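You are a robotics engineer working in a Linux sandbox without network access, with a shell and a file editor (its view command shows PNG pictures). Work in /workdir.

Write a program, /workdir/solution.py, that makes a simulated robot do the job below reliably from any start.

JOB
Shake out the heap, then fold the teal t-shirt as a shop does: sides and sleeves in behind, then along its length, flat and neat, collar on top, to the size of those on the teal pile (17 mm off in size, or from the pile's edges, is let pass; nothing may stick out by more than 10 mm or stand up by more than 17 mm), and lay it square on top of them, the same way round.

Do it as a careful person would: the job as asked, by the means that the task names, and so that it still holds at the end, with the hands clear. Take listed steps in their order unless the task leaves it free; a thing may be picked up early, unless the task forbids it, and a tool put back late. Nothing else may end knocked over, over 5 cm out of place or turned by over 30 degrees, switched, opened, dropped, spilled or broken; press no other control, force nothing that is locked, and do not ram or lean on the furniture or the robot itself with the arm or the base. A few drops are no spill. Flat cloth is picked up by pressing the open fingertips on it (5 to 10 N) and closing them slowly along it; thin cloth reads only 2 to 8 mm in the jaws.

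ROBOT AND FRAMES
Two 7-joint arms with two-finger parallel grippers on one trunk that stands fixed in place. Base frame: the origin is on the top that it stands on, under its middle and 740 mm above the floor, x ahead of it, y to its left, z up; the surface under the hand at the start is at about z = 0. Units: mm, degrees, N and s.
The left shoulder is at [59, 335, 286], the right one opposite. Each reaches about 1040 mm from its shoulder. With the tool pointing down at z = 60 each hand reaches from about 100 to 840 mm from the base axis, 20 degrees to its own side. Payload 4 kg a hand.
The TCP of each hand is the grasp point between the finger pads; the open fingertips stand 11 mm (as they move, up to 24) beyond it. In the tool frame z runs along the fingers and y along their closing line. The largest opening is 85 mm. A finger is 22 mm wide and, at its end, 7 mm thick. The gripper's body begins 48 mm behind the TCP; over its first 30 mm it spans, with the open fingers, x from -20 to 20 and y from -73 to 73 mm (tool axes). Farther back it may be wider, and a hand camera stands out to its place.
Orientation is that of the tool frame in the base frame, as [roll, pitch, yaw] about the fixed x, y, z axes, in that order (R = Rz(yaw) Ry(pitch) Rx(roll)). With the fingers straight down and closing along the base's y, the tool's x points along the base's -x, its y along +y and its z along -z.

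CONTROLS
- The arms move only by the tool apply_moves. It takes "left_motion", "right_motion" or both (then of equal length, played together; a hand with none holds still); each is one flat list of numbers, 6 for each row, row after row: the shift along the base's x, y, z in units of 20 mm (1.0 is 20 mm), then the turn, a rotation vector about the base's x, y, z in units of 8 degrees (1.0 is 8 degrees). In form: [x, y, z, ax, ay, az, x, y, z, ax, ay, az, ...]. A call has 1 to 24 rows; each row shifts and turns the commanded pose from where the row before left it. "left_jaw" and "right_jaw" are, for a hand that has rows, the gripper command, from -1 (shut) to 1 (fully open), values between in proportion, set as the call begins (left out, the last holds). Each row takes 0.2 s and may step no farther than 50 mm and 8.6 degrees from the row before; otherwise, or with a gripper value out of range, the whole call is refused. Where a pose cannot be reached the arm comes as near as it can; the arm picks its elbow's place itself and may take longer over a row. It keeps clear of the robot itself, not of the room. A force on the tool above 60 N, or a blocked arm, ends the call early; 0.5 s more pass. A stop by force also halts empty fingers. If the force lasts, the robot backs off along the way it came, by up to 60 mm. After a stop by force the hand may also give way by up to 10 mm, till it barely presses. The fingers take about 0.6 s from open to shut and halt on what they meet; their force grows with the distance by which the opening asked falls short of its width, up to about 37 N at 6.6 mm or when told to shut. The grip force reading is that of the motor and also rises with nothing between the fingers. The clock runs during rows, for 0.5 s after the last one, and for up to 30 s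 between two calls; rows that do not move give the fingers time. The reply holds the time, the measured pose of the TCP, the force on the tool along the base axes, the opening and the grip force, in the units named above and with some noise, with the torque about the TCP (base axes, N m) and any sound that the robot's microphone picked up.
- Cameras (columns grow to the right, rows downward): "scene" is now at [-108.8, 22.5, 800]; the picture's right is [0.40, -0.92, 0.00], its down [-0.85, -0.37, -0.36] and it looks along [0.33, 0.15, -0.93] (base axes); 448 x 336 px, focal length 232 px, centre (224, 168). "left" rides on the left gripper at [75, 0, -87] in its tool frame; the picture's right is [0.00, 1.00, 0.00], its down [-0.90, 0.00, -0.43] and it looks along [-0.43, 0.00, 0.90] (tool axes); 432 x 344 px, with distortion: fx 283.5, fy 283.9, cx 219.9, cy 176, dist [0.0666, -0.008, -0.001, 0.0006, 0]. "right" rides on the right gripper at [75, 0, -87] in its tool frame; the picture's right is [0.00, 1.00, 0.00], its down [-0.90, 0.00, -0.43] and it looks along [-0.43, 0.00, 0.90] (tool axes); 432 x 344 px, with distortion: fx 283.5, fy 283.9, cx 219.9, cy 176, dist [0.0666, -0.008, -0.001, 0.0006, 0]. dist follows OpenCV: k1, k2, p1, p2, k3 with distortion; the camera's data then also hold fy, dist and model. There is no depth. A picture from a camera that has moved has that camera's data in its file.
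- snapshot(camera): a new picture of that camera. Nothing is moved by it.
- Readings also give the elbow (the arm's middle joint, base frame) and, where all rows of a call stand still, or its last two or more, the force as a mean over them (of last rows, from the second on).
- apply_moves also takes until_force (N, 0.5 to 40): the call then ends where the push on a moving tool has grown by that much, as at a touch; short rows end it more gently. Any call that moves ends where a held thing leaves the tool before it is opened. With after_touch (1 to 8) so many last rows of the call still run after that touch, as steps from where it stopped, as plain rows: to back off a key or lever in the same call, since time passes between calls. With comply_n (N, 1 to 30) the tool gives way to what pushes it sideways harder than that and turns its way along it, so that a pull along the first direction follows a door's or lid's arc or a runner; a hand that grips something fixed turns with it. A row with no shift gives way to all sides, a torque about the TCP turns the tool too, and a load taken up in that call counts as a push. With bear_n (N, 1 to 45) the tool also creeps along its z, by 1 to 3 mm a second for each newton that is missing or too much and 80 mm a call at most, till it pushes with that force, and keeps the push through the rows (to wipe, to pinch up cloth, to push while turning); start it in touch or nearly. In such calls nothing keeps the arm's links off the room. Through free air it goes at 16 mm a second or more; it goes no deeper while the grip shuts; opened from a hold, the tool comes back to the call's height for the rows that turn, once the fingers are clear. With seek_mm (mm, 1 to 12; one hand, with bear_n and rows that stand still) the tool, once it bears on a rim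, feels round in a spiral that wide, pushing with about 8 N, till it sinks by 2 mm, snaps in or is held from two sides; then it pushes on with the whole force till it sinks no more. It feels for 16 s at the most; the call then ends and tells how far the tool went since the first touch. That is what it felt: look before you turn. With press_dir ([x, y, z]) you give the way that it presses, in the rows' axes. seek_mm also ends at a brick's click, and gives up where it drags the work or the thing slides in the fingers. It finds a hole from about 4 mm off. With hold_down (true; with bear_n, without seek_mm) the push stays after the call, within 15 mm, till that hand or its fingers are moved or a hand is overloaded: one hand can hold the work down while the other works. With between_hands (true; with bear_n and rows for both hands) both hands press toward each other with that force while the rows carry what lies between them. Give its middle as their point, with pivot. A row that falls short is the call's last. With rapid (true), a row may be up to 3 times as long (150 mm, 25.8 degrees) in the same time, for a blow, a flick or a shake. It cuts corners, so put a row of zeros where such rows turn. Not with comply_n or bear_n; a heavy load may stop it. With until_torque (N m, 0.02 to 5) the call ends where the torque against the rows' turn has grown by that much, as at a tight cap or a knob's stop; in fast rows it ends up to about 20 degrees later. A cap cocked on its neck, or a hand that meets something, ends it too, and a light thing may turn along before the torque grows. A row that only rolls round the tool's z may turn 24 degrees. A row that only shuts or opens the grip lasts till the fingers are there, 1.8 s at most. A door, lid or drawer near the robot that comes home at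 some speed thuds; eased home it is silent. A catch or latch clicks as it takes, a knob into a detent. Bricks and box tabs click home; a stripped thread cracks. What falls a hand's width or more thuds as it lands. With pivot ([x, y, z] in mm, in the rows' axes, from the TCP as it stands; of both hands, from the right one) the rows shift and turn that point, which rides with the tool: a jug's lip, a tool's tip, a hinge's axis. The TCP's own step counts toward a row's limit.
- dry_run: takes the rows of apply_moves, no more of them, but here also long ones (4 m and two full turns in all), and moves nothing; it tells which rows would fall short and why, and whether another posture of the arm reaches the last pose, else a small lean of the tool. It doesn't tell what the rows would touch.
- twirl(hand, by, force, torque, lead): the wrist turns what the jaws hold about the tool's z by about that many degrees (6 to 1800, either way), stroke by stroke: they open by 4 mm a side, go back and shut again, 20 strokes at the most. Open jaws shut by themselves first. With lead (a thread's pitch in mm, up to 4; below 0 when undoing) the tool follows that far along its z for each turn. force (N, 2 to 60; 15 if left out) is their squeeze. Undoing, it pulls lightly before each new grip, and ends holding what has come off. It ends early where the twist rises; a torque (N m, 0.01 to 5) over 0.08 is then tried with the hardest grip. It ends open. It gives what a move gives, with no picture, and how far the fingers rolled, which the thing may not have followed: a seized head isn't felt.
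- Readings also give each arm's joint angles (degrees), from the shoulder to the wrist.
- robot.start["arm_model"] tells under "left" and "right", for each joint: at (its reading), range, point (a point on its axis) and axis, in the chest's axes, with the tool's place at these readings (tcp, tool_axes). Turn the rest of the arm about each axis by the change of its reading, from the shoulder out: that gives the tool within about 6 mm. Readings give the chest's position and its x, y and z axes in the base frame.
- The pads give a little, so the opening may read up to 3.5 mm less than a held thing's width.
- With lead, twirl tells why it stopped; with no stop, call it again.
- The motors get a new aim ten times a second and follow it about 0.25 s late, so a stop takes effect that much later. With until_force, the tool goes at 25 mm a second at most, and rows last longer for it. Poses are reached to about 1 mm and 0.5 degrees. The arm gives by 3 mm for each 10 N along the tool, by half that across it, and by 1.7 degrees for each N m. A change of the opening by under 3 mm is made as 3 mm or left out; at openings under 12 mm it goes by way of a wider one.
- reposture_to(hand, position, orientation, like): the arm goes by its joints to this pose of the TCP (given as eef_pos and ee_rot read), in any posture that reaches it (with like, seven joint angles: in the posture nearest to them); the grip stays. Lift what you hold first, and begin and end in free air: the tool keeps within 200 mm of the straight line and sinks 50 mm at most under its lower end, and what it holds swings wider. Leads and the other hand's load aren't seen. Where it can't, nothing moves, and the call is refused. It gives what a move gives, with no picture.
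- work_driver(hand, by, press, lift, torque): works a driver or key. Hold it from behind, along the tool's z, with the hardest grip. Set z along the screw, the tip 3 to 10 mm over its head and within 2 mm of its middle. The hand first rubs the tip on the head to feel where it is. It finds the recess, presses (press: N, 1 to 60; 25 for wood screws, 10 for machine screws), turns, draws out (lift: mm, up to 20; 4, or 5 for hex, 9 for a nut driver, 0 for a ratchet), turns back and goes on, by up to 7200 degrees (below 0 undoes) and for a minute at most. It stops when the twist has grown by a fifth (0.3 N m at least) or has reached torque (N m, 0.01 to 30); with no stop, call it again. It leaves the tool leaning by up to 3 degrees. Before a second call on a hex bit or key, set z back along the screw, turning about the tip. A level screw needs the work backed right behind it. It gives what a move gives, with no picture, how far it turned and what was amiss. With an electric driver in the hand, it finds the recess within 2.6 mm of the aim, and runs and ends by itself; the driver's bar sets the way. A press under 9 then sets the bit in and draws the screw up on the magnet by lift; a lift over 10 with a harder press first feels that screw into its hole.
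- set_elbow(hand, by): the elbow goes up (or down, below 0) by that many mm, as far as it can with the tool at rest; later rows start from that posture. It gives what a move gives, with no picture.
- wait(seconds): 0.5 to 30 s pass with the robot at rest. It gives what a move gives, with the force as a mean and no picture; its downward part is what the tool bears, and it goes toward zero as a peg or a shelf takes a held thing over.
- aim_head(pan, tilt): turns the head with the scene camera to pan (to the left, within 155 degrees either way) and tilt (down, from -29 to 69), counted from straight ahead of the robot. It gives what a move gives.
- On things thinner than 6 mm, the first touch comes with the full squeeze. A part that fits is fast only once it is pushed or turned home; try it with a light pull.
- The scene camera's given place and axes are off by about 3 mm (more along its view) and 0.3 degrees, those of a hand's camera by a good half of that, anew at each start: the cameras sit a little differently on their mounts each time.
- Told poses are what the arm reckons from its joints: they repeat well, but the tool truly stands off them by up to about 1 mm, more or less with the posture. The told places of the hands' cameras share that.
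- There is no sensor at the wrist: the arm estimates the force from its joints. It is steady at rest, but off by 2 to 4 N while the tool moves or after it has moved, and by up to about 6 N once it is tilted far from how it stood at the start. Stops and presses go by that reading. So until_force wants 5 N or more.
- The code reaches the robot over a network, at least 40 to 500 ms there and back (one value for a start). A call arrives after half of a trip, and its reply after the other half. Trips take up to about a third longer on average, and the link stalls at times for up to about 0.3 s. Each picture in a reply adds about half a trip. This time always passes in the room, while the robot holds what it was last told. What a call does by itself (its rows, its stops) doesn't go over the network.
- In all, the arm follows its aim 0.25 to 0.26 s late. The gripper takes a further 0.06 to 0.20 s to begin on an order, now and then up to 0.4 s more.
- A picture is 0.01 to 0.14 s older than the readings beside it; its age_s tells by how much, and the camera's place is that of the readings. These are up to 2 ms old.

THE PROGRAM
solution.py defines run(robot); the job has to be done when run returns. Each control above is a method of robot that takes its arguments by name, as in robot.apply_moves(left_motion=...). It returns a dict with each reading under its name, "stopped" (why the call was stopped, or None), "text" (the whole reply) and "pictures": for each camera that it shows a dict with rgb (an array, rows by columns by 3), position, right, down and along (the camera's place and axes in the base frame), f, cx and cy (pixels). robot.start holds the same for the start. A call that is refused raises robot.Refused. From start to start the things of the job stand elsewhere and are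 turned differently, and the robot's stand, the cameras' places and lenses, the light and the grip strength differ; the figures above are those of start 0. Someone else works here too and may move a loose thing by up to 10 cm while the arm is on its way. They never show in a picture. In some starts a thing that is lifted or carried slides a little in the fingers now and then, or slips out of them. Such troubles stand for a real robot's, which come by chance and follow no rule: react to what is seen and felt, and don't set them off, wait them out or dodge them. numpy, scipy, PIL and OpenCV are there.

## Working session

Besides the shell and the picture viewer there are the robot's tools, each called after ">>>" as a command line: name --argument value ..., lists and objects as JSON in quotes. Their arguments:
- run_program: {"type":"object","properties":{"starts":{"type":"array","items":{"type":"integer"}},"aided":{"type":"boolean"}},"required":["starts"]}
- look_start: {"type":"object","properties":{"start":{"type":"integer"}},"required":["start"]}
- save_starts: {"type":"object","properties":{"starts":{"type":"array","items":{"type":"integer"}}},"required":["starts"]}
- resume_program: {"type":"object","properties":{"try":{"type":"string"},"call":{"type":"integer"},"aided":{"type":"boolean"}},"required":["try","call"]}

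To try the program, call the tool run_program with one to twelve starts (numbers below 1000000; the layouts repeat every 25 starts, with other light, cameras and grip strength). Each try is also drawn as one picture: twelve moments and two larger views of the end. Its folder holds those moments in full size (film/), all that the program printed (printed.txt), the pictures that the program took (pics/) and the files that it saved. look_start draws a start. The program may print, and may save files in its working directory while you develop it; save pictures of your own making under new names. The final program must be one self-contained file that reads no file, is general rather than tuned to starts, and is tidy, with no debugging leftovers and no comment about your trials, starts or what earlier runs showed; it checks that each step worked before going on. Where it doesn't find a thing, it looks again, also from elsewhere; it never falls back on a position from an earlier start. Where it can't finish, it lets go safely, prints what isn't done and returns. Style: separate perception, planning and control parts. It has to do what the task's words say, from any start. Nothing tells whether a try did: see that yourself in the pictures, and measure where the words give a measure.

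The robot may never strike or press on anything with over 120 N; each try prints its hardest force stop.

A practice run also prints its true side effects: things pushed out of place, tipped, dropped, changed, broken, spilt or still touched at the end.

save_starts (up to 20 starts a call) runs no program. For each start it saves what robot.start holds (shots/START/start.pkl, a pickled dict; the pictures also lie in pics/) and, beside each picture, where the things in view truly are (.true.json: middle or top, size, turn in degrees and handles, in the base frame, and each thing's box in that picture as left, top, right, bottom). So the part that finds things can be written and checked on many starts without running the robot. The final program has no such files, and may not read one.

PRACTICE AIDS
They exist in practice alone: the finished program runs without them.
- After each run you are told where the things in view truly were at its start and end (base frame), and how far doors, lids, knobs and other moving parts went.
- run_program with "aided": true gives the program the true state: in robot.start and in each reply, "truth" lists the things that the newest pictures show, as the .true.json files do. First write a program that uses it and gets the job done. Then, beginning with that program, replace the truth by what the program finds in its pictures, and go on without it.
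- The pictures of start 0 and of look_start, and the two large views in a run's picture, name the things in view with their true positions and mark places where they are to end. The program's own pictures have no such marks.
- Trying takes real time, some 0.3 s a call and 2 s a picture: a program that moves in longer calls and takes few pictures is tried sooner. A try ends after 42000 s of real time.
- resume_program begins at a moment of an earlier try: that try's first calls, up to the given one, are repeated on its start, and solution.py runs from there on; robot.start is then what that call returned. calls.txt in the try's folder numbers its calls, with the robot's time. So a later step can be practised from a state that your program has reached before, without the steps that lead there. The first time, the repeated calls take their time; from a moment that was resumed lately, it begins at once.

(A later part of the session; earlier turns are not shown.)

```bash
cd /workdir; cat dev/src/c_plan.py dev/src/d_control.py
```

```text
# --------------------------------------------------------------------------
# Planning
# --------------------------------------------------------------------------

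UPPER_ARM, FOREARM = 420.8, 314.4
LONGEST_REACH = 945.0
BITE = 16.0
WORK_X = 380.0
TAPER = 0.045
DIP = 25.0
HEM_EASE = 4.0
PAT_INSET = 16.0
LEANS = np.array([v for v in itertools.product(np.arange(-63.0, 64.0, 3.0), repeat=2) if np.hypot(*v) <= 63])
TRUNK_RADIUS, BASE_RADIUS = 66.0, 61.0
BALL_RADII = np.array([11, 11, 20, 20, 30, 46, 48, 50, 54, 58, 54, 54, 58, 62, 60, 60], float)
HAND_BALLS = 10


def azimuth(hand, xy):
    way = np.asarray(xy)[..., :2] - SHOULDER[hand][:2]
    return np.degrees(np.arctan2(way[..., 1], way[..., 0]))


def in_roll_range(hand, xy, yaw):
    """The same yaw, counted so that it lies within the range of the wrist's roll."""
    out = azimuth(hand, xy)
    return out + SIDE[hand] * ((SIDE[hand] * (yaw - out)) % 360.0)


def roll_room(hand, poses):
    """How far the yaw is from the ends of the wrist's roll."""
    return 180.0 - abs(SIDE[hand] * (poses[..., 3] - azimuth(hand, wrist_of(poses))) - 180.0)


def elbow_for(hand, wrist):
    """The elbow's highest place."""
    span = wrist - SHOULDER[hand]
    far = np.linalg.norm(span, axis=-1, keepdims=True)
    out = span / far
    along = (UPPER_ARM ** 2 - FOREARM ** 2 + far ** 2) / (2 * far)
    up = ([0.0, 0.0, 1.0] - out * out[..., 2:]) / np.sqrt(np.maximum(1 - out[..., 2:] ** 2, 1e-6))
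    return SHOULDER[hand] + along * out + np.sqrt(np.maximum(UPPER_ARM ** 2 - along ** 2, 100.0)) * up


def upright_joints(hand, p):
    """The joint angles for a pose, with the elbow at its highest."""
    mirror = np.diag([1.0, SIDE[hand], 1.0])
    wrist = wrist_of(p)
    elbow = elbow_for(hand, wrist)
    turn = SIDE[hand] * azimuth(hand, wrist)
    out = np.r_[heading(azimuth(hand, wrist)), 0.0]
    upper, fore = [np.degrees(np.arctan2(link @ out, link[2])) for link in (elbow - SHOULDER[hand], wrist - elbow)]
    forearm = Rotation.from_euler("ZY", [turn, fore], degrees=True)
    twist, bend, roll = (forearm.inv() * Rotation.from_matrix(mirror @ rotation_of(p).as_matrix() @ mirror)).as_euler("ZYZ", degrees=True)
    return np.array([-turn, upper, 0.0, fore - upper, twist, bend, wrap(roll + 180.0)])


def balls_of(hand, poses, opening):
    """The middles of the balls that stand for hand and arm in each of the poses."""
    tip, knuckle = opening / 2.0, opening / 2.0 + 22.0
    on_tool = np.array([[0, tip, 12], [0, -tip, 12], [0, knuckle, -45], [0, -knuckle, -45], [78, 0, -98],
                        [0, 0, -100], [0, 0, -150], [0, 0, -200], [0, 0, -255], [0, 0, -WRIST_TO_TCP]])
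    on_hand = poses[:, None, :3] + np.einsum("nij,kj->nki", rotation_of(poses).as_matrix(), on_tool)
    wrist = on_hand[:, -1]
    elbow = elbow_for(hand, wrist)
    on_arm = [wrist + share * (elbow - wrist) for share in (0.25, 0.5, 0.75, 1.0)]
    on_arm += [elbow + share * (SHOULDER[hand] - elbow) for share in (0.25, 0.5)]
    return np.concatenate([on_hand, np.stack(on_arm, axis=1)], axis=1)


def strain(hand, poses, balls, room):
    """For each pose: by how much it is out of easy reach, or too near the wall, the posts or the pile."""
    wrist, elbow = balls[:, HAND_BALLS - 1], balls[:, HAND_BALLS + 3]
    span = wrist - SHOULDER[hand]
    far = np.linalg.norm(span, axis=1)
    bend = np.degrees(np.arccos(np.clip(((wrist - elbow) * (poses[:, :3] - wrist)).sum(axis=1) / FOREARM / WRIST_TO_TCP, -1, 1)))
    faults = [255.0 - far, far - 714.0, bend - 108.0, 150.0 - np.hypot(span[:, 0], span[:, 1]), -60.0 - span[:, 0],
              16.0 - roll_room(hand, poses)]
    centres, radii = balls[:, :HAND_BALLS], BALL_RADII[:HAND_BALLS]
    posts = [(np.zeros(2), TRUNK_RADIUS), (SHOULDER[hand][:2], BASE_RADIUS), (SHOULDER[OTHER[hand]][:2], BASE_RADIUS + 13.0)]
    gaps = [np.linalg.norm(centres[..., :2] - middle, axis=-1) - radius for middle, radius in posts]
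    if room:
        pile = room.pile
        local = abs(pile.local(centres[..., :2]))
        beyond = np.dstack([local - [pile.length / 2 + 8, pile.width / 2 + 10], centres[..., 2] - pile.top - 6])
        gaps += [room.wall - 6.0 - centres[..., 0], np.linalg.norm(np.maximum(beyond, 0.0), axis=-1)]
    faults.append(3.0 - np.min(np.array(gaps) - radii, axis=(0, 2)))
    return np.maximum(faults, 0.0).sum(axis=0)


def choose(choices, opening, room):
    """Takes for each hand, out of (poses, costs), the cheapest that fit together; also gives their strain."""
    ranked = {}
    for hand, (poses, costs) in choices.items():
        balls = balls_of(hand, poses, opening)
        strains = strain(hand, poses, balls, room)
        order = np.argsort(costs + 100.0 * strains)[:240]
        ranked[hand] = (poses[order], costs[order], strains[order], balls[order].astype(np.float32))
    if len(ranked) == 1:
        return {hand: poses[0] for hand, (poses, *_) in ranked.items()}, ranked[hand][2][0]
    left, right = ranked["left"], ranked["right"]
    best = (np.inf, 0, 0, 0.0)
    for i, balls in enumerate(left[3]):
        if left[1][i] + 100.0 * left[2][i] + right[1].min() >= best[0]:
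            break
        apart = np.linalg.norm(balls[:, None] - right[3][:, None], axis=-1) - BALL_RADII[:, None] - BALL_RADII
        strains = left[2][i] + right[2] + np.maximum(22.0 - apart.min(axis=(1, 2)), 0.0)
        costs = left[1][i] + right[1] + 100.0 * strains
        best = min(best, (costs.min(), i, int(costs.argmin()), strains[costs.argmin()]))
    return {"left": left[0][best[1]], "right": right[0][best[2]]}, best[3]


def reaching(wanted, room, opening=0.0, lever=np.zeros((2, 2))):
    """The poses at the wanted places, with as little change of lean and yaw as the arms need.

    A hand that leans stands back by `lever` times the level part of its fingers' direction.
    """
    choices = {}
    for hand, p in wanted.items():
        poses = np.tile(p, (len(LEANS) + 1, 1))
        poses[1:, 4:] = LEANS
        poses[:, :2] -= (along_fingers(poses, 1.0)[:, :2] - p[:2]) @ lever
        out = azimuth(hand, wrist_of(poses))
        poses[:, 3] = out + SIDE[hand] * np.clip(SIDE[hand] * (p[3] - out), 24.0, 336.0)
        change = np.linalg.norm(poses[:, 4:] - p[4:], axis=1)
        choices[hand] = (poses, change + 0.02 * change ** 2 + 0.5 * abs(poses[:, 3] - p[3]))
    return choose(choices, opening, room)[0]


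def ways_through(wanted, room, opening=0.0, **options):
    """`reaching` for every step of the wanted ways."""
    steps = [reaching(dict(zip(wanted, poses)), room, opening, **options) for poses in zip(*wanted.values())]
    return {hand: [step[hand] for step in steps] for hand in wanted}


def camera_poses(places, height, room, towards=None, yaws=None):
    """Poses with each hand's camera over its place and what it looks towards clear of the fingers."""
    choices = {}
    for hand, xy in places.items():
        aside = np.zeros(2) if towards is None else np.degrees(np.arctan(np.subtract(towards, xy) / height))
        wanted = yaws[hand] if yaws else azimuth(hand, xy) + 180.0
        turns = np.arange(-180.0, 180.0, 10.0)
        poses = np.array([pose(xy, height, in_roll_range(hand, xy, wanted + turn),
                               heading(wanted + turn) * (CLEAR_VIEW - CAMERA_TILT) + aside) for turn in turns])
        poses[:, :3] -= rotation_of(poses).apply(CAMERA_ON_TOOL)
        choices[hand] = (poses, abs(turns) + 3.0 * np.maximum(50.0 - roll_room(hand, poses), 0.0))
    return reaching(choose(choices, WIDE_OPEN, room)[0], room, WIDE_OPEN)


def rest_pose(hand):
    return pose((340.0, SIDE[hand] * 520.0), 380.0, SIDE[hand] * 200.0)


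@dataclass
class Pinch:
    """Where to pinch, along which line to close, and how much that line matters."""
    xy: np.ndarray
    closing: np.ndarray
    weight: float = 1.0
    z: float = 0.0
    yaw: float = None
    lean: tuple = (0.0, 0.0)


def pinch_poses(pinches, opening, room):
    """The poses in which the open fingertips just touch down for these pinches, and their strain."""
    choices = {}
    for hand, pinch in pinches.items():
        turn, tilt = [grid.ravel() for grid in np.meshgrid(np.arange(0.0, 360.0, 10.0), np.arange(-45.0, 46.0, 3.0))]
        yaw = in_roll_range(hand, pinch.xy, turn + bearing(pinch.closing) + 90.0)
        ahead, tip, angle = heading(yaw).T, tip_length(opening), np.radians(tilt)
        back = tip * np.sin(angle) - 11.0 * np.cos(angle) * np.tanh(tilt / 10.0)
        poses = np.c_[pinch.xy - back[:, None] * ahead, pinch.z + tip * np.cos(angle) + 11.0 * abs(np.sin(angle)),
                      yaw, tilt[:, None] * ahead]
        off = np.linalg.norm(poses[:, 4:] - pinch.lean, axis=1)
        costs = off + 0.02 * off ** 2 + pinch.weight * abs(wrap(2 * turn)) / 2
        costs += 0.5 * np.maximum(45.0 - roll_room(hand, poses), 0.0)
        costs += 0.02 * abs(yaw - SIDE[hand] * 180.0) if pinch.yaw is None else 0.3 * abs(yaw - pinch.yaw)
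        choices[hand] = (poses, costs)
    return choose(choices, opening, room)


def work_line(room):
    """The y along which the shirt can be spread, hem to the wall, clear of everything else."""
    taken = MAP_XY[room.clutter | room.pile.mask(10.0)]
    taken = taken[(taken[:, 0] > 90) & (taken[:, 0] < room.wall - 50)]
    half = np.where(taken[:, 0] < 320, 225.0, 180.0)
    lines = np.arange(-240.0, 241.0, 5.0)
    overlap = np.array([np.max(half - abs(taken[:, 1] - y)) for y in lines])
    return float(lines[np.argmin(3.0 * np.maximum(overlap, 0.0) + abs(lines))])


def farthest_grips(shirt, room):
    """Two pinches just inside the outline that lie as far apart as the hands can have them."""
    inner = outline_of(largest_part(grown(shirt, -22)))[::3]
    middle = inner.mean(axis=0)
    free = (np.linalg.norm(inner, axis=1) > 108) & ~room.pile.mask(32.0)[cells(inner)]
    fit = {hand: free & (np.linalg.norm(inner - SHOULDER[hand][:2], axis=1) > 95) for hand in HANDS}
    apart = inner[:, None] - inner[None]
    score = np.linalg.norm(apart, axis=-1)
    score *= np.outer(fit["left"], fit["right"]) * (apart[..., 1] > 0.2 * score)
    while score.max() > 90:
        chosen = dict(zip(HANDS, np.unravel_index(np.argmax(score), score.shape)))
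        pinches = {hand: Pinch(inner[i], inner[i] - middle, 0.15) for hand, i in chosen.items()}
        poses, strained = pinch_poses(pinches, HEAP_OPENING, room)
        if strained < 1.0:
            return poses
        near = {hand: np.linalg.norm(inner - inner[i], axis=1) < (10.0 if hand == "left" else 30.0) for hand, i in chosen.items()}
        score *= ~np.outer(near["left"], near["right"])
    raise Setback("there is no place where both hands can take the shirt")


def hem_pinches(hem, swapped):
    """Pinches at the corners of the hem; with the hands swapped, the shirt comes to lie on its other face."""
    corners = dict(zip(HANDS, (hem.right, hem.left) if swapped else (hem.left, hem.right)))
    across = unit(corners["left"] - corners["right"])
    return {hand: Pinch(corner - 13.0 * hem.out - 16.0 * SIDE[hand] * across, hem.out,
                        yaw=SIDE[hand] * 270.0 + wrap(bearing(across) - 90.0)) for hand, corner in corners.items()}


@dataclass
class Lane:
    """A line over the table along which the hands go side by side, `half` either side of it."""
    middle: np.ndarray
    way: np.ndarray
    half: float
    yaws: dict

    def through(self, *points):
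        """The wanted ways through these (distance from the middle, height)."""
        return {hand: [pose(self.middle + ahead * self.way + SIDE[hand] * self.half * left_of(unit(self.way)), z, yaw)
                       for ahead, z in points] for hand, yaw in self.yaws.items()}


def lane_for(poses, line, way):
    """The lane across the work line's middle for two hands that hold the shirt in these poses."""
    across = poses["left"][:2] - poses["right"][:2]
    turn = wrap(bearing(left_of(way)) - bearing(across))
    return Lane(np.array([WORK_X, line]), np.array(way), np.linalg.norm(across) / 2 - 2.0,
                {hand: p[3] + turn for hand, p in poses.items()})


def side_crease(pile):
    """How far from the middle line a side is to be creased, for each s. The hem end is narrower, to stay hidden."""
    return np.poly1d([TAPER, pile.width / 2 + 2.0 - 330.0 * TAPER])


@dataclass
class Turnover:
    """One hand's part in a fold: it pinches a flap and takes it over an arch till its fingertips are at `tips`."""
    pinch: Pinch
    tips: np.ndarray
    height: float
    lean: np.ndarray

    def way_from(self, start):
        end = self.tips - leaning(self.lean).apply([0.0, 0.0, -tip_length(0.0)])
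        way = []
        for angle in np.linspace(0.0, np.pi, 7)[1:]:
            share = (1 - np.cos(angle)) / 2
            place = start[:3] + share * (end - start[:3]) + [0.0, 0.0, self.height * np.sin(angle)]
            way.append(pose(place, place[2], start[3], (1 - share) * start[4:] + share * self.lean))
        return way


def side_fold(flat, hand, crease):
    """The flaps' pinches, the places that they go to and the heights on the way, for the side next to this hand.

    That hand takes the sleeve and the other the hem; `crease` tells for each s how far from the middle it is to run.
    """
    side = side_of(hand, flat.up)
    sleeve = flat.edge(side, flat.length - 150, flat.length - 50) * [1, side]
    body = np.median(flat.edge(side, 10.0, 40.0)[:, 1] * side)
    spots = {hand: sleeve[sleeve[:, 1] > sleeve[:, 1].max() - 8].mean(axis=0) - [0.0, 18.0],
             OTHER[hand]: (20.0, min(flat.half - 18.0, body - 8.0))}
    outward = side * left_of(flat.up)
    return {h: Turnover(Pinch(flat.point(s, side * t), outward), np.r_[flat.point(s, side * (2 * crease(s) + 36.0 - t)), 20.0],
                        0.8 * (t - crease(s) - 10.0), 50.0 * outward) for h, (s, t) in spots.items()}


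def length_fold(strip, length):
    """The same for the fold that brings the hem to the shoulders and leaves this length."""
    first = 14.0
    last = 2 * (strip.length - length - 26.0) - first
    asides = {hand: (strip.half - 32.0) * side_of(hand, strip.up) for hand in HANDS}
    return {hand: Turnover(Pinch(strip.point(first, t), strip.up, yaw=SIDE[hand] * 270.0), np.r_[strip.point(last, t), 24.0],
                           0.4 * (last - first), -12.0 * strip.up) for hand, t in asides.items()}


def foot_pinches(folded, shirt, inset):
    """Two pinches through all layers, this far in from the fold at the folded shirt's foot."""
    pinches = {}
    for hand, yaw, lean in (("left", 270.0, (0.0, 0.0)), ("right", -90.0, (0.0, 15.0))):
        aside = side_of(hand, folded.up) * (folded.width / 2 - 24.0)
        foot = np.median([reach_in(shirt, folded.point(0.0, aside + t), -folded.up) for t in (-8.0, 0.0, 8.0)])
        pinches[hand] = Pinch(folded.point(inset - foot, aside), folded.up, 3.0, yaw=yaw, lean=lean)
    return pinches


def laying_ways(pile, length, bites, room):
    """The ways that draw a folded shirt, hanging by its foot, over the pile's collar edge and lay it down.

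    `bites` tells for each hand where on the pile the cloth in its jaws is to come to lie.
    """
    hang = length - 37.0
    low = hang - DIP
    steps = [(hang + 55.0, hang + 30.0), (hang + 55.0, low), (low, low)]
    steps += [(share * low, 20.0 + share * (low - 20.0)) for share in (0.66, 0.33, 0.0)]
    yaws = {"left": bearing(pile.up) + 270.0, "right": bearing(pile.up) - 90.0}
    wanted = {hand: [] for hand in HANDS}
    for ahead, above in steps:
        aside = 0.0
        while distance(pile.point(*bites["right"] + [ahead, aside]), SHOULDER["right"][:2]) > LONGEST_REACH and aside > -120.0:
            aside -= 5.0
        for hand in HANDS:
            wanted[hand].append(pose(pile.point(*bites[hand] + [ahead, aside]), pile.top + 32.0 + above, yaws[hand]))
    return ways_through(wanted, room, lever=BITE * np.eye(2) + 28.0 * np.outer(pile.up, pile.up))


def swing(starts, ends, stride=110.0):
    """The wanted ways between two pairs of poses that keep the left hand well out from its shoulder.

    Close over the shoulder the arm would turn by its elbow, which then stands in the way of the other.
    """
    count = int(np.ceil(distance(starts["left"][:2], ends["left"][:2]) / stride))
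    ways = {hand: [] for hand in HANDS}
    for share in np.arange(0.5, count) / count:
        poses = {hand: starts[hand] + share * (ends[hand] - starts[hand]) for hand in HANDS}
        ahead, aside = poses["left"][:2] - SHOULDER["left"][:2]
        out = max(np.sqrt(max(400.0 ** 2 - aside ** 2, 0.0)) - ahead, 0.0)
        for hand in HANDS:
            ways[hand].append(shifted(poses[hand], (out, 0.0)))
    return ways


# --------------------------------------------------------------------------
# Control
# --------------------------------------------------------------------------

OUT_OF_REACH = "out of reach"
SLIPPED = "left the tool"


class Arms:
    """Moves the hands through poses and keeps track of what was commanded."""

    def __init__(self, robot):
        self.robot = robot
        self.state = robot.start
        self.aim = {}
        self.jaws = {}
        for hand in HANDS:
            self.adopt_measured(hand)

    def position(self, hand):
        return np.array(self.state[hand + "_eef_pos"], float)

    def force(self, hand):
        return np.array(self.state[hand + "_force"], float)

    def width(self, hand):
        return float(self.state[hand + "_grip_width"])

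    def holds(self, hand):
        return self.jaws.get(hand) == 0.0 and self.width(hand) > 0.5

    def check_hold(self, hands):
        if not all(self.holds(hand) for hand in hands):
            raise Setback("the shirt has slipped out of a hand")

    def adopt_measured(self, hand):
        turn = Rotation.from_euler("xyz", self.state[hand + "_ee_rot"], degrees=True)
        fingers = turn.apply([0.0, 0.0, 1.0])
        lean = unit(fingers[:2]) * np.degrees(np.arccos(np.clip(-fingers[2], -1, 1)))
        yaw = (leaning(lean).inv() * turn * FINGERS_DOWN.inv()).as_rotvec(degrees=True)[2]
        place = self.position(hand)
        roll = self.state[hand + "_joint angles"][6]
        near = azimuth(hand, place) + SIDE[hand] * (180.0 - roll)
        self.aim[hand] = pose(place, place[2], near + wrap(yaw - near), lean)

    def call(self, control, **arguments):
        reply = getattr(self.robot, control)(**arguments)
        if "left_eef_pos" in reply:
            self.state = reply
        return reply

    def sample(self, ways, step, turn):
        """Cuts the ways of both hands into rows that are played together."""
        ways = {hand: np.vstack([self.aim[hand], way]) for hand, way in ways.items()}
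        counts = 1
        for way in ways.values():
            d = np.diff(way, axis=0)
            need = np.maximum(np.linalg.norm(d[:, :3], axis=1) / step,
                              (np.abs(d[:, 3]) + np.hypot(d[:, 4], d[:, 5])) / turn)
            counts = np.maximum(counts, np.ceil(need - 1e-6).astype(int))
        return {hand: [way[0]] + [a + (b - a) * (i + 1) / n
                                  for a, b, n in zip(way, way[1:], counts) for i in range(n)]
                for hand, way in ways.items()}

    @staticmethod
    def rows(poses):
        flat = []
        for a, b in zip(poses, poses[1:]):
            turn = (rotation_of(b) * rotation_of(a).inv()).as_rotvec(degrees=True)
            flat += [float(v) for v in np.r_[(b - a)[:3] / 20.0, turn / 8.0]]
        return flat

    def move(self, ways, step=45.0, rapid=False, jaws=None, **options):
        """Plays the ways; returns None, or why they were not completed."""
        if rapid:
            options["rapid"] = True
        samples = self.sample(ways, step, 24.0 if rapid else 8.0)
        for hand, opening in (jaws or {}).items():
            options[hand + "_jaw"] = float(np.clip(2.0 * opening / WIDE_OPEN - 1.0, -1, 1))
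            self.jaws[hand] = opening
        count = len(next(iter(samples.values()))) - 1
        for first in range(0, count, 24):
            part = {hand: poses[first:first + 25] for hand, poses in samples.items()}
            reply = self.call("apply_moves", **{h + "_motion": self.rows(p) for h, p in part.items()}, **options)
            self.aim.update({hand: poses[-1].copy() for hand, poses in part.items()})
            trouble = reply["stopped"] or (OUT_OF_REACH if OUT_OF_REACH in reply["text"] else None)
            if trouble or "bear_n" in options:
                for hand in ways:
                    self.adopt_measured(hand)
            if trouble:
                return trouble
        return None

    def go(self, ways, holding=True, **options):
        """Like move, for ways that have to be completed; a pose on the way that is out of reach is passed over."""
        ways = {hand: np.atleast_2d(way) for hand, way in ways.items()}
        while True:
            trouble = self.move(ways, **options)
            if not trouble:
                return
            off = np.max([np.linalg.norm(way[:, :3] - self.position(hand), axis=1) for hand, way in ways.items()], axis=0)
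            passable = trouble == OUT_OF_REACH or (SLIPPED in trouble and not holding)
            if passable and off[-1] < 6.0:
                return
            if not passable or off.argmin() == len(off) - 1:
                raise Setback(trouble)
            ways = {hand: way[off.argmin() + 1:] for hand, way in ways.items()}

    def straighten(self, hand):
        """Brings the elbow back to its highest place if it has wandered; for free air only."""
        p = self.aim[hand]
        joints = upright_joints(hand, p)
        if abs(joints - self.state[hand + "_joint angles"])[:3].max() > 14.0:
            try:
                self.call("reposture_to", hand=hand, position=p[:3].tolist(), like=joints.tolist(),
                          orientation=rotation_of(p).as_euler("xyz", degrees=True).tolist())
            except self.robot.Refused:
                return
            self.adopt_measured(hand)

    def travel(self, poses, opening=None):
        """Takes empty hands through free air; if they are held up, by way of their resting places."""
        jaws = None if opening is None else {hand: opening for hand in poses}
        if self.move(poses, step=110.0, rapid=True, jaws=jaws):
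            for hand in HANDS:
                self.rest(hand)
            for hand, p in poses.items():
                self.move({hand: shifted(p, z=max(250.0 - p[2], 0.0))}, step=110.0, rapid=True)
                self.straighten(hand)
                self.go({hand: p})

    def rest(self, hand):
        here = self.aim[hand]
        if distance(here[:3], rest_pose(hand)[:3]) < 5.0:
            return
        self.move({hand: [shifted(here, z=max(220.0 - here[2], 0.0)), rest_pose(hand)]}, step=110.0, rapid=True)
        self.straighten(hand)

    def set_jaws(self, hands, opening, rise=0.6, rows=4):
        self.go({hand: [shifted(self.aim[hand], z=rise * (i + 1) / rows) for i in range(rows)] for hand in hands},
                jaws={hand: opening for hand in hands})

    def view(self, camera):
        picture = self.call("snapshot", camera=camera)["pictures"][camera]
        return View(picture, camera, self.state)

    def look_from(self, poses):
        self.travel(poses, WIDE_OPEN)
        views = [self.view(hand) for hand in poses]
        for hand in poses:
            self.straighten(hand)
        return views

    def press(self, poses, force=9.0):
        """Lowers the fingertips on to the cloth till they push with about this force."""
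        self.go({hand: [shifted(p, z=40.0), shifted(p, z=9.0)] for hand, p in poses.items()}, holding=False)
        for _ in range(3):
            ways = {}
            for hand, p in poses.items():
                felt, height = self.force(hand)[2], self.aim[hand][2] - p[2]
                step = -8.5 if felt < 4.0 and height > 5.0 else (felt - force) * 0.3
                if abs(step) > 1.0 and height + step > -3.5:
                    ways[hand] = shifted(self.aim[hand], z=step)
            if not ways:
                break
            self.go(ways, holding=False)

    def feel(self, hand, p, depth, force=7.0):
        """Lowers the fingertips from this pose till they push with this force; tells how far they went."""
        self.go({hand: p}, holding=False)
        free = self.force(hand)[2]
        for down in np.arange(4.0, depth, 4.0):
            self.go({hand: shifted(p, z=-down)}, holding=False)
            if self.force(hand)[2] - free > force:
                return down
        return depth
```

```bash
cd /workdir; cat dev/src/e_job.py; cat dev/hook.py; cat dev/e21.py; cat dev/build.sh
```

```text
class Job:
    """The steps of the job, each followed by a look at what it has done."""

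    def __init__(self, robot):
        self.arms = Arms(robot)
        self.room = None
        self.line = 0.0
        self.shirt = None
        self.prints = []
        self.openings = 0
        self.misses = 0
        self.slack = 1.0
        self.undone = "the shirt is not shaken out, folded or on the pile"

    def do(self):
        views = self.survey()
        for tries_left in reversed(range(3)):
            self.slack = 1.0 if tries_left else 1.6
            try:
                self.undone = "the shirt is not spread, folded or on the pile"
                flat = self.spread(views or self.look_round())
                self.undone = "the shirt is not folded or on the pile"
                up = self.fold(flat)
                self.undone = "the folded shirt is not on the pile"
                self.stack(up)
                self.undone = "the shirt does not lie square on the pile"
                return self.finish()
            except Setback as trouble:
                if not tries_left:
                    raise
                print(f"Beginning again: {trouble}.")
                self.let_go()
                views = None

    def check(self, off, allowed, what):
        if abs(off) > allowed * self.slack:
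            raise Setback(f"{what} by {abs(off):.0f} mm")

    def insist(self, step, *arguments, look=None):
        """Does a step that begins with a pinch; after a new look if the pinch has missed."""
        self.misses = 0
        while True:
            try:
                return step(*arguments)
            except Missed:
                self.misses += 1
                if self.misses > 2:
                    raise
                (look or self.look_at_work)()

    # Looking

    def look(self, places, height, **options):
        for hand in HANDS:
            if hand not in places:
                self.arms.rest(hand)
        return self.arms.look_from(camera_poses(places, height, self.room, **options))

    def look_round(self):
        for hand in HANDS:
            self.arms.straighten(hand)
        return [view for left, right in (((380, 250), (380, -280)), ((300, 560), (330, 20)))
                for view in self.look({"left": left, "right": right}, 560)]

    def survey(self):
        views = self.look_round()
        self.room = Room(wall_distance(views) or 640.0, clutter(views), self.find_pile(views))
        self.line = work_line(self.room)
        return views

    def find_pile(self, views):
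        for place in ((170, 640), (200, 150), (450, 650), (450, -200), None):
            prints = [(distance(view.place[:2], xy), xy) for view in views for drops in view.print_drops()
                      for xy in view.at_height(drops[1:2], 50.0)]
            if prints:
                return self.measure_pile(min(prints, key=lambda found: found[0])[1], views)
            if place:
                views = self.look({"left" if place[1] > 200 else "right": place}, 520)
        raise Setback("the pile is not to be seen")

    def measure_pile(self, near, earlier):
        over = self.look({"left": near}, 440, towards=near)
        views = over + earlier
        for aside in ((130, 0), (60, 120), (60, -120)):
            views += self.look({"left": near + aside}, 440, towards=near)
            drops = raised_print(views)
            if drops is not None:
                return pile_in(over[0], drops)
        raise Setback("the pile cannot be measured")

    def look_at_pile(self):
        """Measures the pile's place anew, in case it has been moved."""
        for aside in ((0, 0), (0, 0), (90, 0), (60, 90)):
            before = self.room.pile
            view, = self.look({"left": before.middle + aside}, 440, towards=before.middle)
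            drops = print_near(view, before.middle, before.top)
            if drops is not None:
                self.room.pile = pile_in(view, drops)
                if distance(before.middle, self.room.pile.middle) < 25.0:
                    return
        raise Setback("the pile is no longer to be seen")

    def find_heap(self, views=None):
        """Looks at the shirt from several sides; tells whether it lies on the table."""
        def footprint(views):
            return loose_teal(teal_footprint([beside_pile(view, self.room.pile) for view in views])[0], self.room)

        self.shirt = footprint(views or self.look_round())
        if area_of(self.shirt) < 7000.0:
            return False
        middle = MAP_XY[self.shirt].mean(axis=0)
        hand = "right" if middle[0] < 330 and middle[1] < 330 or middle[1] < 0 else "left"
        self.shirt = footprint([view for aside in ((100, -70), (110, 90), (-30, 80), (-30, -100))
                                for view in self.look({hand: middle + aside}, 440, towards=middle)])
        return True

    def look_at_work(self, z=4.0):
        views = self.look({hand: (360.0, self.line + SIDE[hand] * 110) for hand in HANDS}, 500,
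                          yaws={hand: SIDE[hand] * 90.0 for hand in HANDS})
        teal, _ = teal_from_above([beside_pile(view, self.room.pile) for view in views], z)
        self.shirt, self.prints = loose_teal(teal, self.room), prints_in(views)
        return views

    # Taking and letting go

    def pinch(self, poses, opening, over=90.0, least=0.8):
        """Takes up cloth at these poses, in which the open fingertips would touch what it lies on."""
        arms, room = self.arms, self.room
        arms.travel(reaching({hand: shifted(p, z=over + 110.0) for hand, p in poses.items()}, room, opening), opening)
        for hand in poses:
            arms.straighten(hand)
        if not self.misses and has_moved(self.shirt, [arms.view(hand) for hand in poses]):
            raise Missed("the shirt has been moved")
        arms.travel(reaching({hand: shifted(p, z=over) for hand, p in poses.items()}, room, opening))
        empty = poses
        for _ in range(2):
            arms.press(empty)
            arms.set_jaws(empty, 0.0)
            empty = {hand: p for hand, p in empty.items() if arms.width(hand) < least}
            if not empty:
                return
            arms.set_jaws(empty, opening + 10.0, rows=2)
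        self.release(poses, opening)
        raise Missed("a pinch came up empty")

    def carry(self, wanted, **options):
        self.arms.go(ways_through(wanted, self.room), **options)
        self.arms.check_hold(wanted)

    def release(self, hands, opening, away=((0.0, 0.0, 0.0), (0.0, 0.0, 105.0))):
        """Opens the jaws and draws the fingers out of the cloth, and from there on by these shifts."""
        arms = self.arms
        arms.set_jaws(hands, opening, rows=2)
        wanted = {hand: [np.r_[along_fingers(arms.aim[hand], -43.0) + step, arms.aim[hand][3:]] for step in away] for hand in hands}
        with suppress(Setback):
            arms.go(ways_through(wanted, self.room, opening), holding=False)

    def let_go(self):
        """Puts down on the work line whatever the hands hold, and takes them away."""
        arms = self.arms
        holding = [hand for hand in HANDS if arms.holds(hand)]
        for hand in HANDS:
            if hand not in holding:
                arms.rest(hand)
        if holding:
            middle = np.mean([arms.aim[hand][:3] for hand in holding], axis=0)
            if middle[2] > 90.0:
                steps = [(*middle[:2], 400.0), (470.0, self.line, 400.0), (400.0, self.line, 250.0), (270.0, self.line, 70.0)]
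                arms.move(ways_through({hand: [arms.aim[hand] + np.r_[step - middle, 0, 0, 0] for step in steps]
                                        for hand in holding}, self.room))
            self.release(holding, HEAP_OPENING)
        for hand in holding:
            arms.rest(hand)

    def pat(self, hand, spots, closing, z, yaw=None, opening=50.0, depth=0.0):
        """Presses the open fingertips down to this height at each spot; with a depth, to where they first feel the cloth."""
        arms, poses = self.arms, []
        for spot in spots:
            poses.append(pinch_poses({hand: Pinch(spot, closing, 0.5, z=z, yaw=yaw)}, opening, self.room)[0][hand])
            yaw = poses[-1][3]
        arms.rest(OTHER[hand])
        arms.travel(reaching({hand: shifted(poses[0], z=155.0)}, self.room, opening), opening)
        arms.straighten(hand)
        lower = arms.feel(hand, poses[0], depth) if depth else 0.0
        way = [shifted(p, z=dz - lower) for p in poses for dz in (55.0, 14.0, 0.0, 0.0, 45.0)]
        arms.go({hand: way + [shifted(way[-1], z=60.0)]}, holding=False, step=48.0)

    # Shaking out

    def spread(self, views):
        """Shakes the shirt out till it lies flat on its front, with its hem to the wall."""
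        if self.find_heap(views):
            self.insist(self.open_heap, look=self.find_heap)
        else:
            self.take_off_pile()
        by_hem, front_up = 0, False
        for _ in range(10):
            views = self.look_at_work()
            flat = flat_in(self.shirt)
            if flat and not self.prints and (by_hem > 1 or ridge_in(views, flat) < 0.05):
                return flat
            hem = hem_in(self.shirt, self.prints, self.room.pile)
            if hem and (by_hem < 2 or flat or front_up):
                front_up = self.insist(self.spread_by_hem, front_up or front_is_up(self.prints, hem))
                by_hem += 1
            else:
                self.insist(self.open_heap)
                by_hem, front_up = 0, False
        raise Setback("the shirt does not come to lie flat")

    def hang(self, way, ahead, z):
        """Lifts what the hands hold and brings it over a lane that runs this way."""
        lane = lane_for(self.arms.aim, self.line, way)
        top = lane.through((ahead, z))
        up = {hand: shifted(p, z=90.0) for hand, p in self.arms.aim.items()}
        self.carry({hand: [up[hand], (up[hand] + top[hand][0]) / 2] + top[hand] for hand in HANDS})
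        return lane

    def draw_taut(self, lane, ahead, z, most, ease):
        """Moves the hands apart till the cloth between them pulls; gives the lane of that width, less the ease."""
        arms = self.arms
        arms.move(ways_through(replace(lane, half=most).through((ahead, z)), self.room), step=20.0, until_force=6.0)
        arms.check_hold(HANDS)
        return replace(lane, half=distance(arms.position("left"), arms.position("right")) / 2 - ease)

    def shake(self, lane, ahead, z):
        top = ways_through(lane.through((ahead, z + 50.0)), self.room)
        self.arms.go({hand: [shifted(p, z=dz) for dz in (0, -110, -110, 0, 0, -110, -110, -50)]
                      for hand, (p,) in top.items()}, step=140.0, rapid=True)

    def open_heap(self):
        """Shakes the shirt by two far ends and draws it out over the table; by one end if it does not fall open."""
        self.pinch(farthest_grips(self.shirt, self.room), HEAP_OPENING, over=140.0)
        lane = self.draw_taut(self.hang((1.0, 0.0), 0.0, 440.0), 0.0, 440.0, 240.0, 6.0)
        self.openings += 1
        if lane.half < 150.0:
            hand = HANDS[self.openings % 2]
            self.release([OTHER[hand]], HEAP_OPENING, [(0.0, SIDE[OTHER[hand]] * 60.0, 0.0)])
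            self.arms.rest(OTHER[hand])
            return self.shake_by_one_end(hand)
        self.shake(lane, 0.0, 440.0)
        far = self.room.wall - WORK_X - 118.0
        lane = replace(lane, half=lane.half - 15.0)
        self.carry(lane.through((far, 400), (far - 10, 330), (far - 140, 220), (far - 270, 100)), step=40)
        self.release(HANDS, HEAP_OPENING)

    def shake_by_one_end(self, hand):
        """Lets the shirt fall open from one hand and draws it out slantwise, so that both ends can be taken."""
        here = self.arms.aim[hand]
        lane = Lane(np.array([WORK_X, self.line]), heading(-45.0 * SIDE[hand]), 0.0, {hand: here[3]})
        self.carry({hand: [shifted(here, z=max(450.0 - here[2], 0.0))] + lane.through((0.0, 550.0))[hand]})
        self.shake(lane, 0.0, 550.0)
        self.carry(lane.through((170, 520), (170, 420), (0, 260), (-190, 70)), step=40)
        self.release([hand], HEAP_OPENING)

    def take_off_pile(self):
        """Takes back a shirt that has not come to lie on the pile as it should."""
        arms, pile = self.arms, self.room.pile
        pinch = Pinch(pile.point(60.0, 55.0), pile.up, 0.2, z=pile.top + 64.0)
        start = pinch_poses({"left": pinch}, HEAP_OPENING, self.room)[0]["left"]
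        arms.rest("right")
        arms.travel(reaching({"left": shifted(start, z=130.0)}, self.room, HEAP_OPENING), HEAP_OPENING)
        arms.straighten("left")
        arms.feel("left", start, 52.0, force=5.0)
        arms.set_jaws(["left"], 0.0)
        if not arms.holds("left"):
            self.release(["left"], HEAP_OPENING)
            raise Setback("the shirt is neither on the table nor on the pile")
        self.shake_by_one_end("left")

    def spread_by_hem(self, front_up):
        """Shakes the shirt by the corners of its hem and draws it out flat on its front.

        If the hands would have to cross for that, it is only turned sideways, front up; tells whether so.
        """
        hem = hem_in(self.shirt, self.prints, self.room.pile)
        if not hem:
            return front_up
        sideways = (-1 if front_up else 1) * hem.out[0] < -0.4
        self.pinch(pinch_poses(hem_pinches(hem, front_up != sideways), 28.0, self.room)[0], 28.0)
        if sideways:
            lane = self.hang((0.0, -1.0 if self.line > 0 else 1.0), -60.0, 480.0)
            self.carry(lane.through((-140, 425), (-10, 230), (125, 55), (145, 32)), step=40)
        else:
            lane = self.hang((1.0, 0.0), -50.0, 530.0)
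            lane = self.draw_taut(lane, -50.0, 530.0, lane.half + 30.0, HEM_EASE)
            self.shake(lane, -50.0, 530.0)
            far = self.room.wall - WORK_X - 92.0
            self.carry(lane.through((-130, 495), (-205, 462), (-220, 425), (-130, 335), (20, 180), (far - 30, 55), (far, 32)), step=40)
        self.release(HANDS, 36.0)
        return sideways

    # Folding

    def fold(self, flat):
        """Folds both sides in and then the hem up; tells which way the collar points."""
        pile = self.room.pile
        wanted = side_crease(pile)
        first = side_of("left", flat.up)

        self.insist(self.fold_side, flat, "left", wanted - 8.0)
        self.look_at_work(5.0)
        flat = flat.followed(self.shirt, -first)
        over = flat.edge_line(first, 30.0, flat.length - 70.0) - wanted
        self.check(over(flat.length / 2), 22.0, "the first side's crease is off")

        self.insist(self.fold_side, flat, "right", lambda s: wanted(s) - 4.0 - np.clip(over(s), -7.0, 7.0))
        self.look_at_work(8.0)
        strip = spread_in(self.shirt, flat.up)
        self.check(2 * strip.half - pile.width, 22.0, "the width is off")
        for hand in HANDS:
            spots = [(s, wanted(s) - PAT_INSET) for s in (42, 140, 240)] + [(335, 66), (310, 30)]
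            self.pat(hand, [strip.point(s, side_of(hand, strip.up) * t) for s, t in spots], strip.up, 9.0, SIDE[hand] * 270.0)

        self.look_at_work(8.0)
        self.insist(lambda: self.turn_over(length_fold(spread_in(self.shirt, strip.up), pile.length - 11.0), 30.0))
        self.look_at_work(12.0)
        folded = folded_in(self.shirt, strip.up)
        self.check(folded.length + 5.0 - pile.length, 24.0, "the length is off")
        self.check(sticking_out(self.shirt, folded), 20.0, "a part sticks out")
        self.pat("right", [folded.point(*spot) for spot in ((55, -45), (55, 45), (15, 45), (15, -45))], left_of(folded.up), 15.0, -180.0)
        return folded.up

    def fold_side(self, flat, hand, crease):
        if self.misses:
            flat = spread_in(self.shirt, flat.up) if hand == "left" else flat.followed(self.shirt, side_of(hand, flat.up))
        self.turn_over(side_fold(flat, hand, crease), 32.0)

    def turn_over(self, parts, opening):
        self.pinch(pinch_poses({hand: part.pinch for hand, part in parts.items()}, opening, self.room)[0], opening)
        self.carry({hand: part.way_from(self.arms.aim[hand]) for hand, part in parts.items()}, step=35)
        self.release(parts, 26.0)

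    # Stacking

    def stack(self, up):
        self.look_at_pile()
        self.look_at_work(12.0)
        self.insist(self.lay_on_pile, up)

    def lay_on_pile(self, up):
        """Takes the folded shirt, which lies on its front, by its foot and turns it over on to the pile."""
        arms, room, folded = self.arms, self.room, folded_in(self.shirt, up)
        grips, _ = pinch_poses(foot_pinches(folded, self.shirt, 12.0 + 4.0 * self.misses), 50.0, room)
        bites = {hand: folded.local(along_fingers(p, BITE)[:2]) * [1, -1] + [16.0, 0.0] for hand, p in grips.items()}
        laying = laying_ways(room.pile, folded.length, bites, room)
        lifting = {hand: [shifted(p, along * folded.up, z) for along, z in ((20, 55), (60, 120), (130, 200), (130, 295))]
                   for hand, p in grips.items()}
        lifting = ways_through(lifting, room)
        across = ways_through(swing({hand: lifting[hand][-1] for hand in HANDS}, {hand: laying[hand][0] for hand in HANDS}), room)

        self.pinch(grips, 50.0, least=3.5)
        arms.go({hand: lifting[hand] + across[hand] + laying[hand][:1] for hand in HANDS}, step=40)
        arms.check_hold(HANDS)
        arms.go({hand: way[1:] for hand, way in laying.items()}, step=25)
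        arms.check_hold(HANDS)
        self.release(HANDS, 34.0, [np.r_[ahead * room.pile.up, z] for ahead, z in ((-8, 0), (20, 60), (60, 130))])
        arms.move({hand: laying[hand][:1] + across[hand][::-1] for hand in HANDS}, step=80.0, rapid=True)

    def finish(self):
        """Pats the shirt on the pile flat and looks how it lies."""
        pile = self.room.pile
        spots = [(15, 45), (55, 45), (55, -45), (15, -45), (-35, -45), (-85, -45), (-85, 45), (-35, 45)]
        with suppress(Setback):
            self.pat("left", [pile.point(*spot) for spot in spots], left_of(pile.up), pile.top + 38.0, opening=44.0, depth=32.0)
        views = [view for aside in ((0, 0), (110, -70), (110, 70), (200, 0))
                 for view in self.look({"left": pile.middle + aside}, 400, towards=pile.middle)]
        self.arms.rest("left")
        drops = raised_print(views)
        if drops is None or drops[:, 2].mean() < pile.top + 12.0:
            raise Setback("its print is not on top")
        self.check(overhang(views[0], pile), 22.0, "it hangs over")


def run(robot):
    job = Job(robot)
    try:
        job.do()
    except (Setback, robot.Refused) as trouble:
        print(f"Not done: {job.undone} ({trouble}).")
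        try:
            job.let_go()
        except (Setback, robot.Refused) as trouble:
            print(f"The hands could not be taken clear ({trouble}).")
    else:
        print("Done: the shirt lies folded on the pile.")


# ---- development hooks ----
import os, sys, time, pickle, traceback
def which(): return int(os.getcwd().split('start')[-1].split('_')[0])
class DEV: n=0; shots=0; truth=[]; tee=None; log=None; pile=None; tag=''; after=''; count={}
def log(*a):
    if DEV.log is None: DEV.log=open('log.txt','a',buffering=1)
    print(*[np.round(x,1).tolist() if isinstance(x,np.ndarray) else round(float(x),2) if isinstance(x,float) else x for x in a],file=DEV.log)
_call=Arms.call
def _logged(s,name,**k):
    t=time.time(); rep=_call(s,name,**k); DEV.n+=1; L=s.state
    if rep.get('truth'):
        DEV.truth=rep['truth']
        for q in DEV.truth:
            if q['name']=='teal t-shirt': DEV.tee=q
    if name=='snapshot':
        cam=k['camera']
        pickle.dump({'pic':rep['pictures'][cam],'cam':cam,'truth':rep.get('truth'),'state':{a:v for a,v in L.items() if a not in('pictures','text')}},open(f'snap_{DEV.shots:03d}_{cam}{DEV.tag}.pkl','wb'))
        q=DEV.tee if rep.get('truth') else None
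        log(f'   [{DEV.n}] snap{DEV.shots}',cam,DEV.tag,*([] if not q else [np.array(q['own_corners']+[q['neck']]).astype(int).tolist(),'top',q['top_z'],'open',q['lies_open']])); DEV.shots+=1
    elif name=='dry_run':
        if 'short' in rep['text']: log(f'   [{DEV.n}] dry',rep['text'][:170])
    else:
        f=lambda h:f"{np.round(L[h+'_eef_pos']).astype(int).tolist()} F{np.round(L[h+'_force']).astype(int).tolist()} w{L[h+'_grip_width']} q{[int(L[h+'_joint angles'][i]) for i in (0,1,2,6)]}"
        extra=[l[:200] for l in rep.get('text','').split('\n') if not l.startswith(('time','left_','right_','chest','head','left joints','right joints','pictures'))]
        log(f"[{DEV.n}] t={L['time']:.1f} r={time.time()-t:.0f} L{f('left')} | R{f('right')}",*([] if name=='apply_moves' else [name]),*(['  !',extra] if extra else []))
    return rep
Arms.call=_logged
def spy(owner,name,before=None,after=None):
    f=getattr(owner,name) if owner else globals()[name]
    def g(*a,**k):
        if before: before(*a,**k)
        try: r=f(*a,**k)
        except Setback as e: log('SETBACK in',name,':',str(e)); raise
        if after: after(r,*a,**k)
        return r
    setattr(owner,name,g) if owner else globals().__setitem__(name,g)
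def tagged(t): return lambda *a,**k: setattr(DEV,'tag',t(*a) if callable(t) else t)
def then(t): return lambda *a,**k: setattr(DEV,'after',t(*a) if callable(t) else t)
obl=lambda p:(p.middle,round(bearing(p.up),1),float(p.width),float(p.length),float(p.top))
spy(Job,'survey',None,lambda r,j:log('pile',*obl(j.room.pile),'wall',j.room.wall,'line',j.line))
spy(Job,'find_heap',tagged('_heap'))
spy(Job,'look_at_work',tagged(lambda *a:DEV.after))
spy(Job,'look_at_pile',tagged('_pile'),lambda r,j:log('pile2',*obl(j.room.pile)))
spy(Job,'pinch',tagged('_hover'),lambda r,j,poses,*a,**k:log('pinched',*poses.values(),[j.arms.width(h) for h in poses]))
spy(Job,'open_heap',None,then('_lay1'))
spy(Job,'spread_by_hem',None,then('_lay2'))
spy(Job,'draw_taut',None,lambda r,j,lane,*a:log('span',2*lane.half,2*r.half))
spy(Job,'fold_side',None,then(lambda r,j,f,h,c:'_side1' if h=='left' else '_side2'))
spy(None,'length_fold',lambda s,l:log('strip',s.hem,bearing(s.up),s.length,s.half),then('_fold'))
spy(Job,'pat',None,lambda *a,**k:setattr(DEV,'after',{'_side2':'_sidepat','_fold':'_foldpat'}.get(DEV.after,DEV.after)))
spy(Job,'finish',tagged('_pat'))
spy(Job,'let_go',lambda j:log('LETGO'))
spy(Job,'check',lambda j,off,allowed,what:log('check',what,float(off)))
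spy(None,'flat_in',None,lambda f,s:log('flat',*([f.hem,bearing(f.up),f.length,f.half] if f else ['no',area_of(s)])))
spy(None,'hem_in',None,lambda h,*a:log('hem',*([distance(h.left,h.right),bearing(h.out)] if h else ['no'])))
spy(None,'ridge_in',None,lambda r,*a:log('ridge',1000*r))
spy(Job,'take_off_pile',lambda j:log('TAKEOFF'),then('_lay0'))
spy(Job,'shake_by_one_end',lambda j,h:log('BYONE',h))
spy(None,'folded_in',None,lambda o,*a:log('folded',*obl(o)))
spy(None,'pile_in',None,lambda o,*a:log('onpile',*obl(o)))
spy(None,'has_moved',None,lambda r,*a:r and log('MOVED'))
spy(None,'laying_ways',None,lambda r,p,l,b,room:log('laying',*b.values(),*[w[-1] for w in r.values()]))
spy(Arms,'feel',None,lambda r,*a:log('felt',float(r)))
_run=run
def run(robot):
    try: (main if 'main' in globals() else _run)(robot)
    except Exception: log(traceback.format_exc()); print('failed',traceback.format_exc()[-100:])
def main(robot):
    global PAT_INSET,TAPER,DIP,HEM_EASE
    k=[0,1,2,4,5,6,7,9,11,12,13,14].index(which()%25)
    PAT_INSET=[16.,6.][k%2]; TAPER=[.045,.062][(k//2)%2]; DIP=[25.,45.][(k+k//2+k//4)%2]; HEM_EASE=[4.,1.][(k//4+k//8*k)%2]
    log('tune',PAT_INSET,TAPER,DIP,HEM_EASE)
    go=Arms.go
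    def split(s,ways,**o):
        if o.get('step')!=25: return go(s,ways,**o)
        p=(s.position('left')+s.position('right'))/2
        s.call('aim_head',pan=float(bearing(p[:2]-[-60,0])),tilt=52.); DEV.tag='_hang'; s.view('scene')
        go(s,{h:w[:4] for h,w in ways.items()},**o); DEV.tag='_mid'; s.view('right'); s.view('left')
        go(s,{h:w[4:] for h,w in ways.items()},**o)
    Arms.go=split
    job=Job(robot)
    try:
        job.stack(job.fold(job.spread(job.survey()))); job.finish(); print('done')
    except Setback as e: print('setback',e)
#!/bin/bash
cd /workdir; if [ -n "$1" ]; then cat dev/src/*.py dev/hook.py "$@" > solution.py; else cat dev/src/*.py > solution.py; fi; python3 -c "import solution" && date
```

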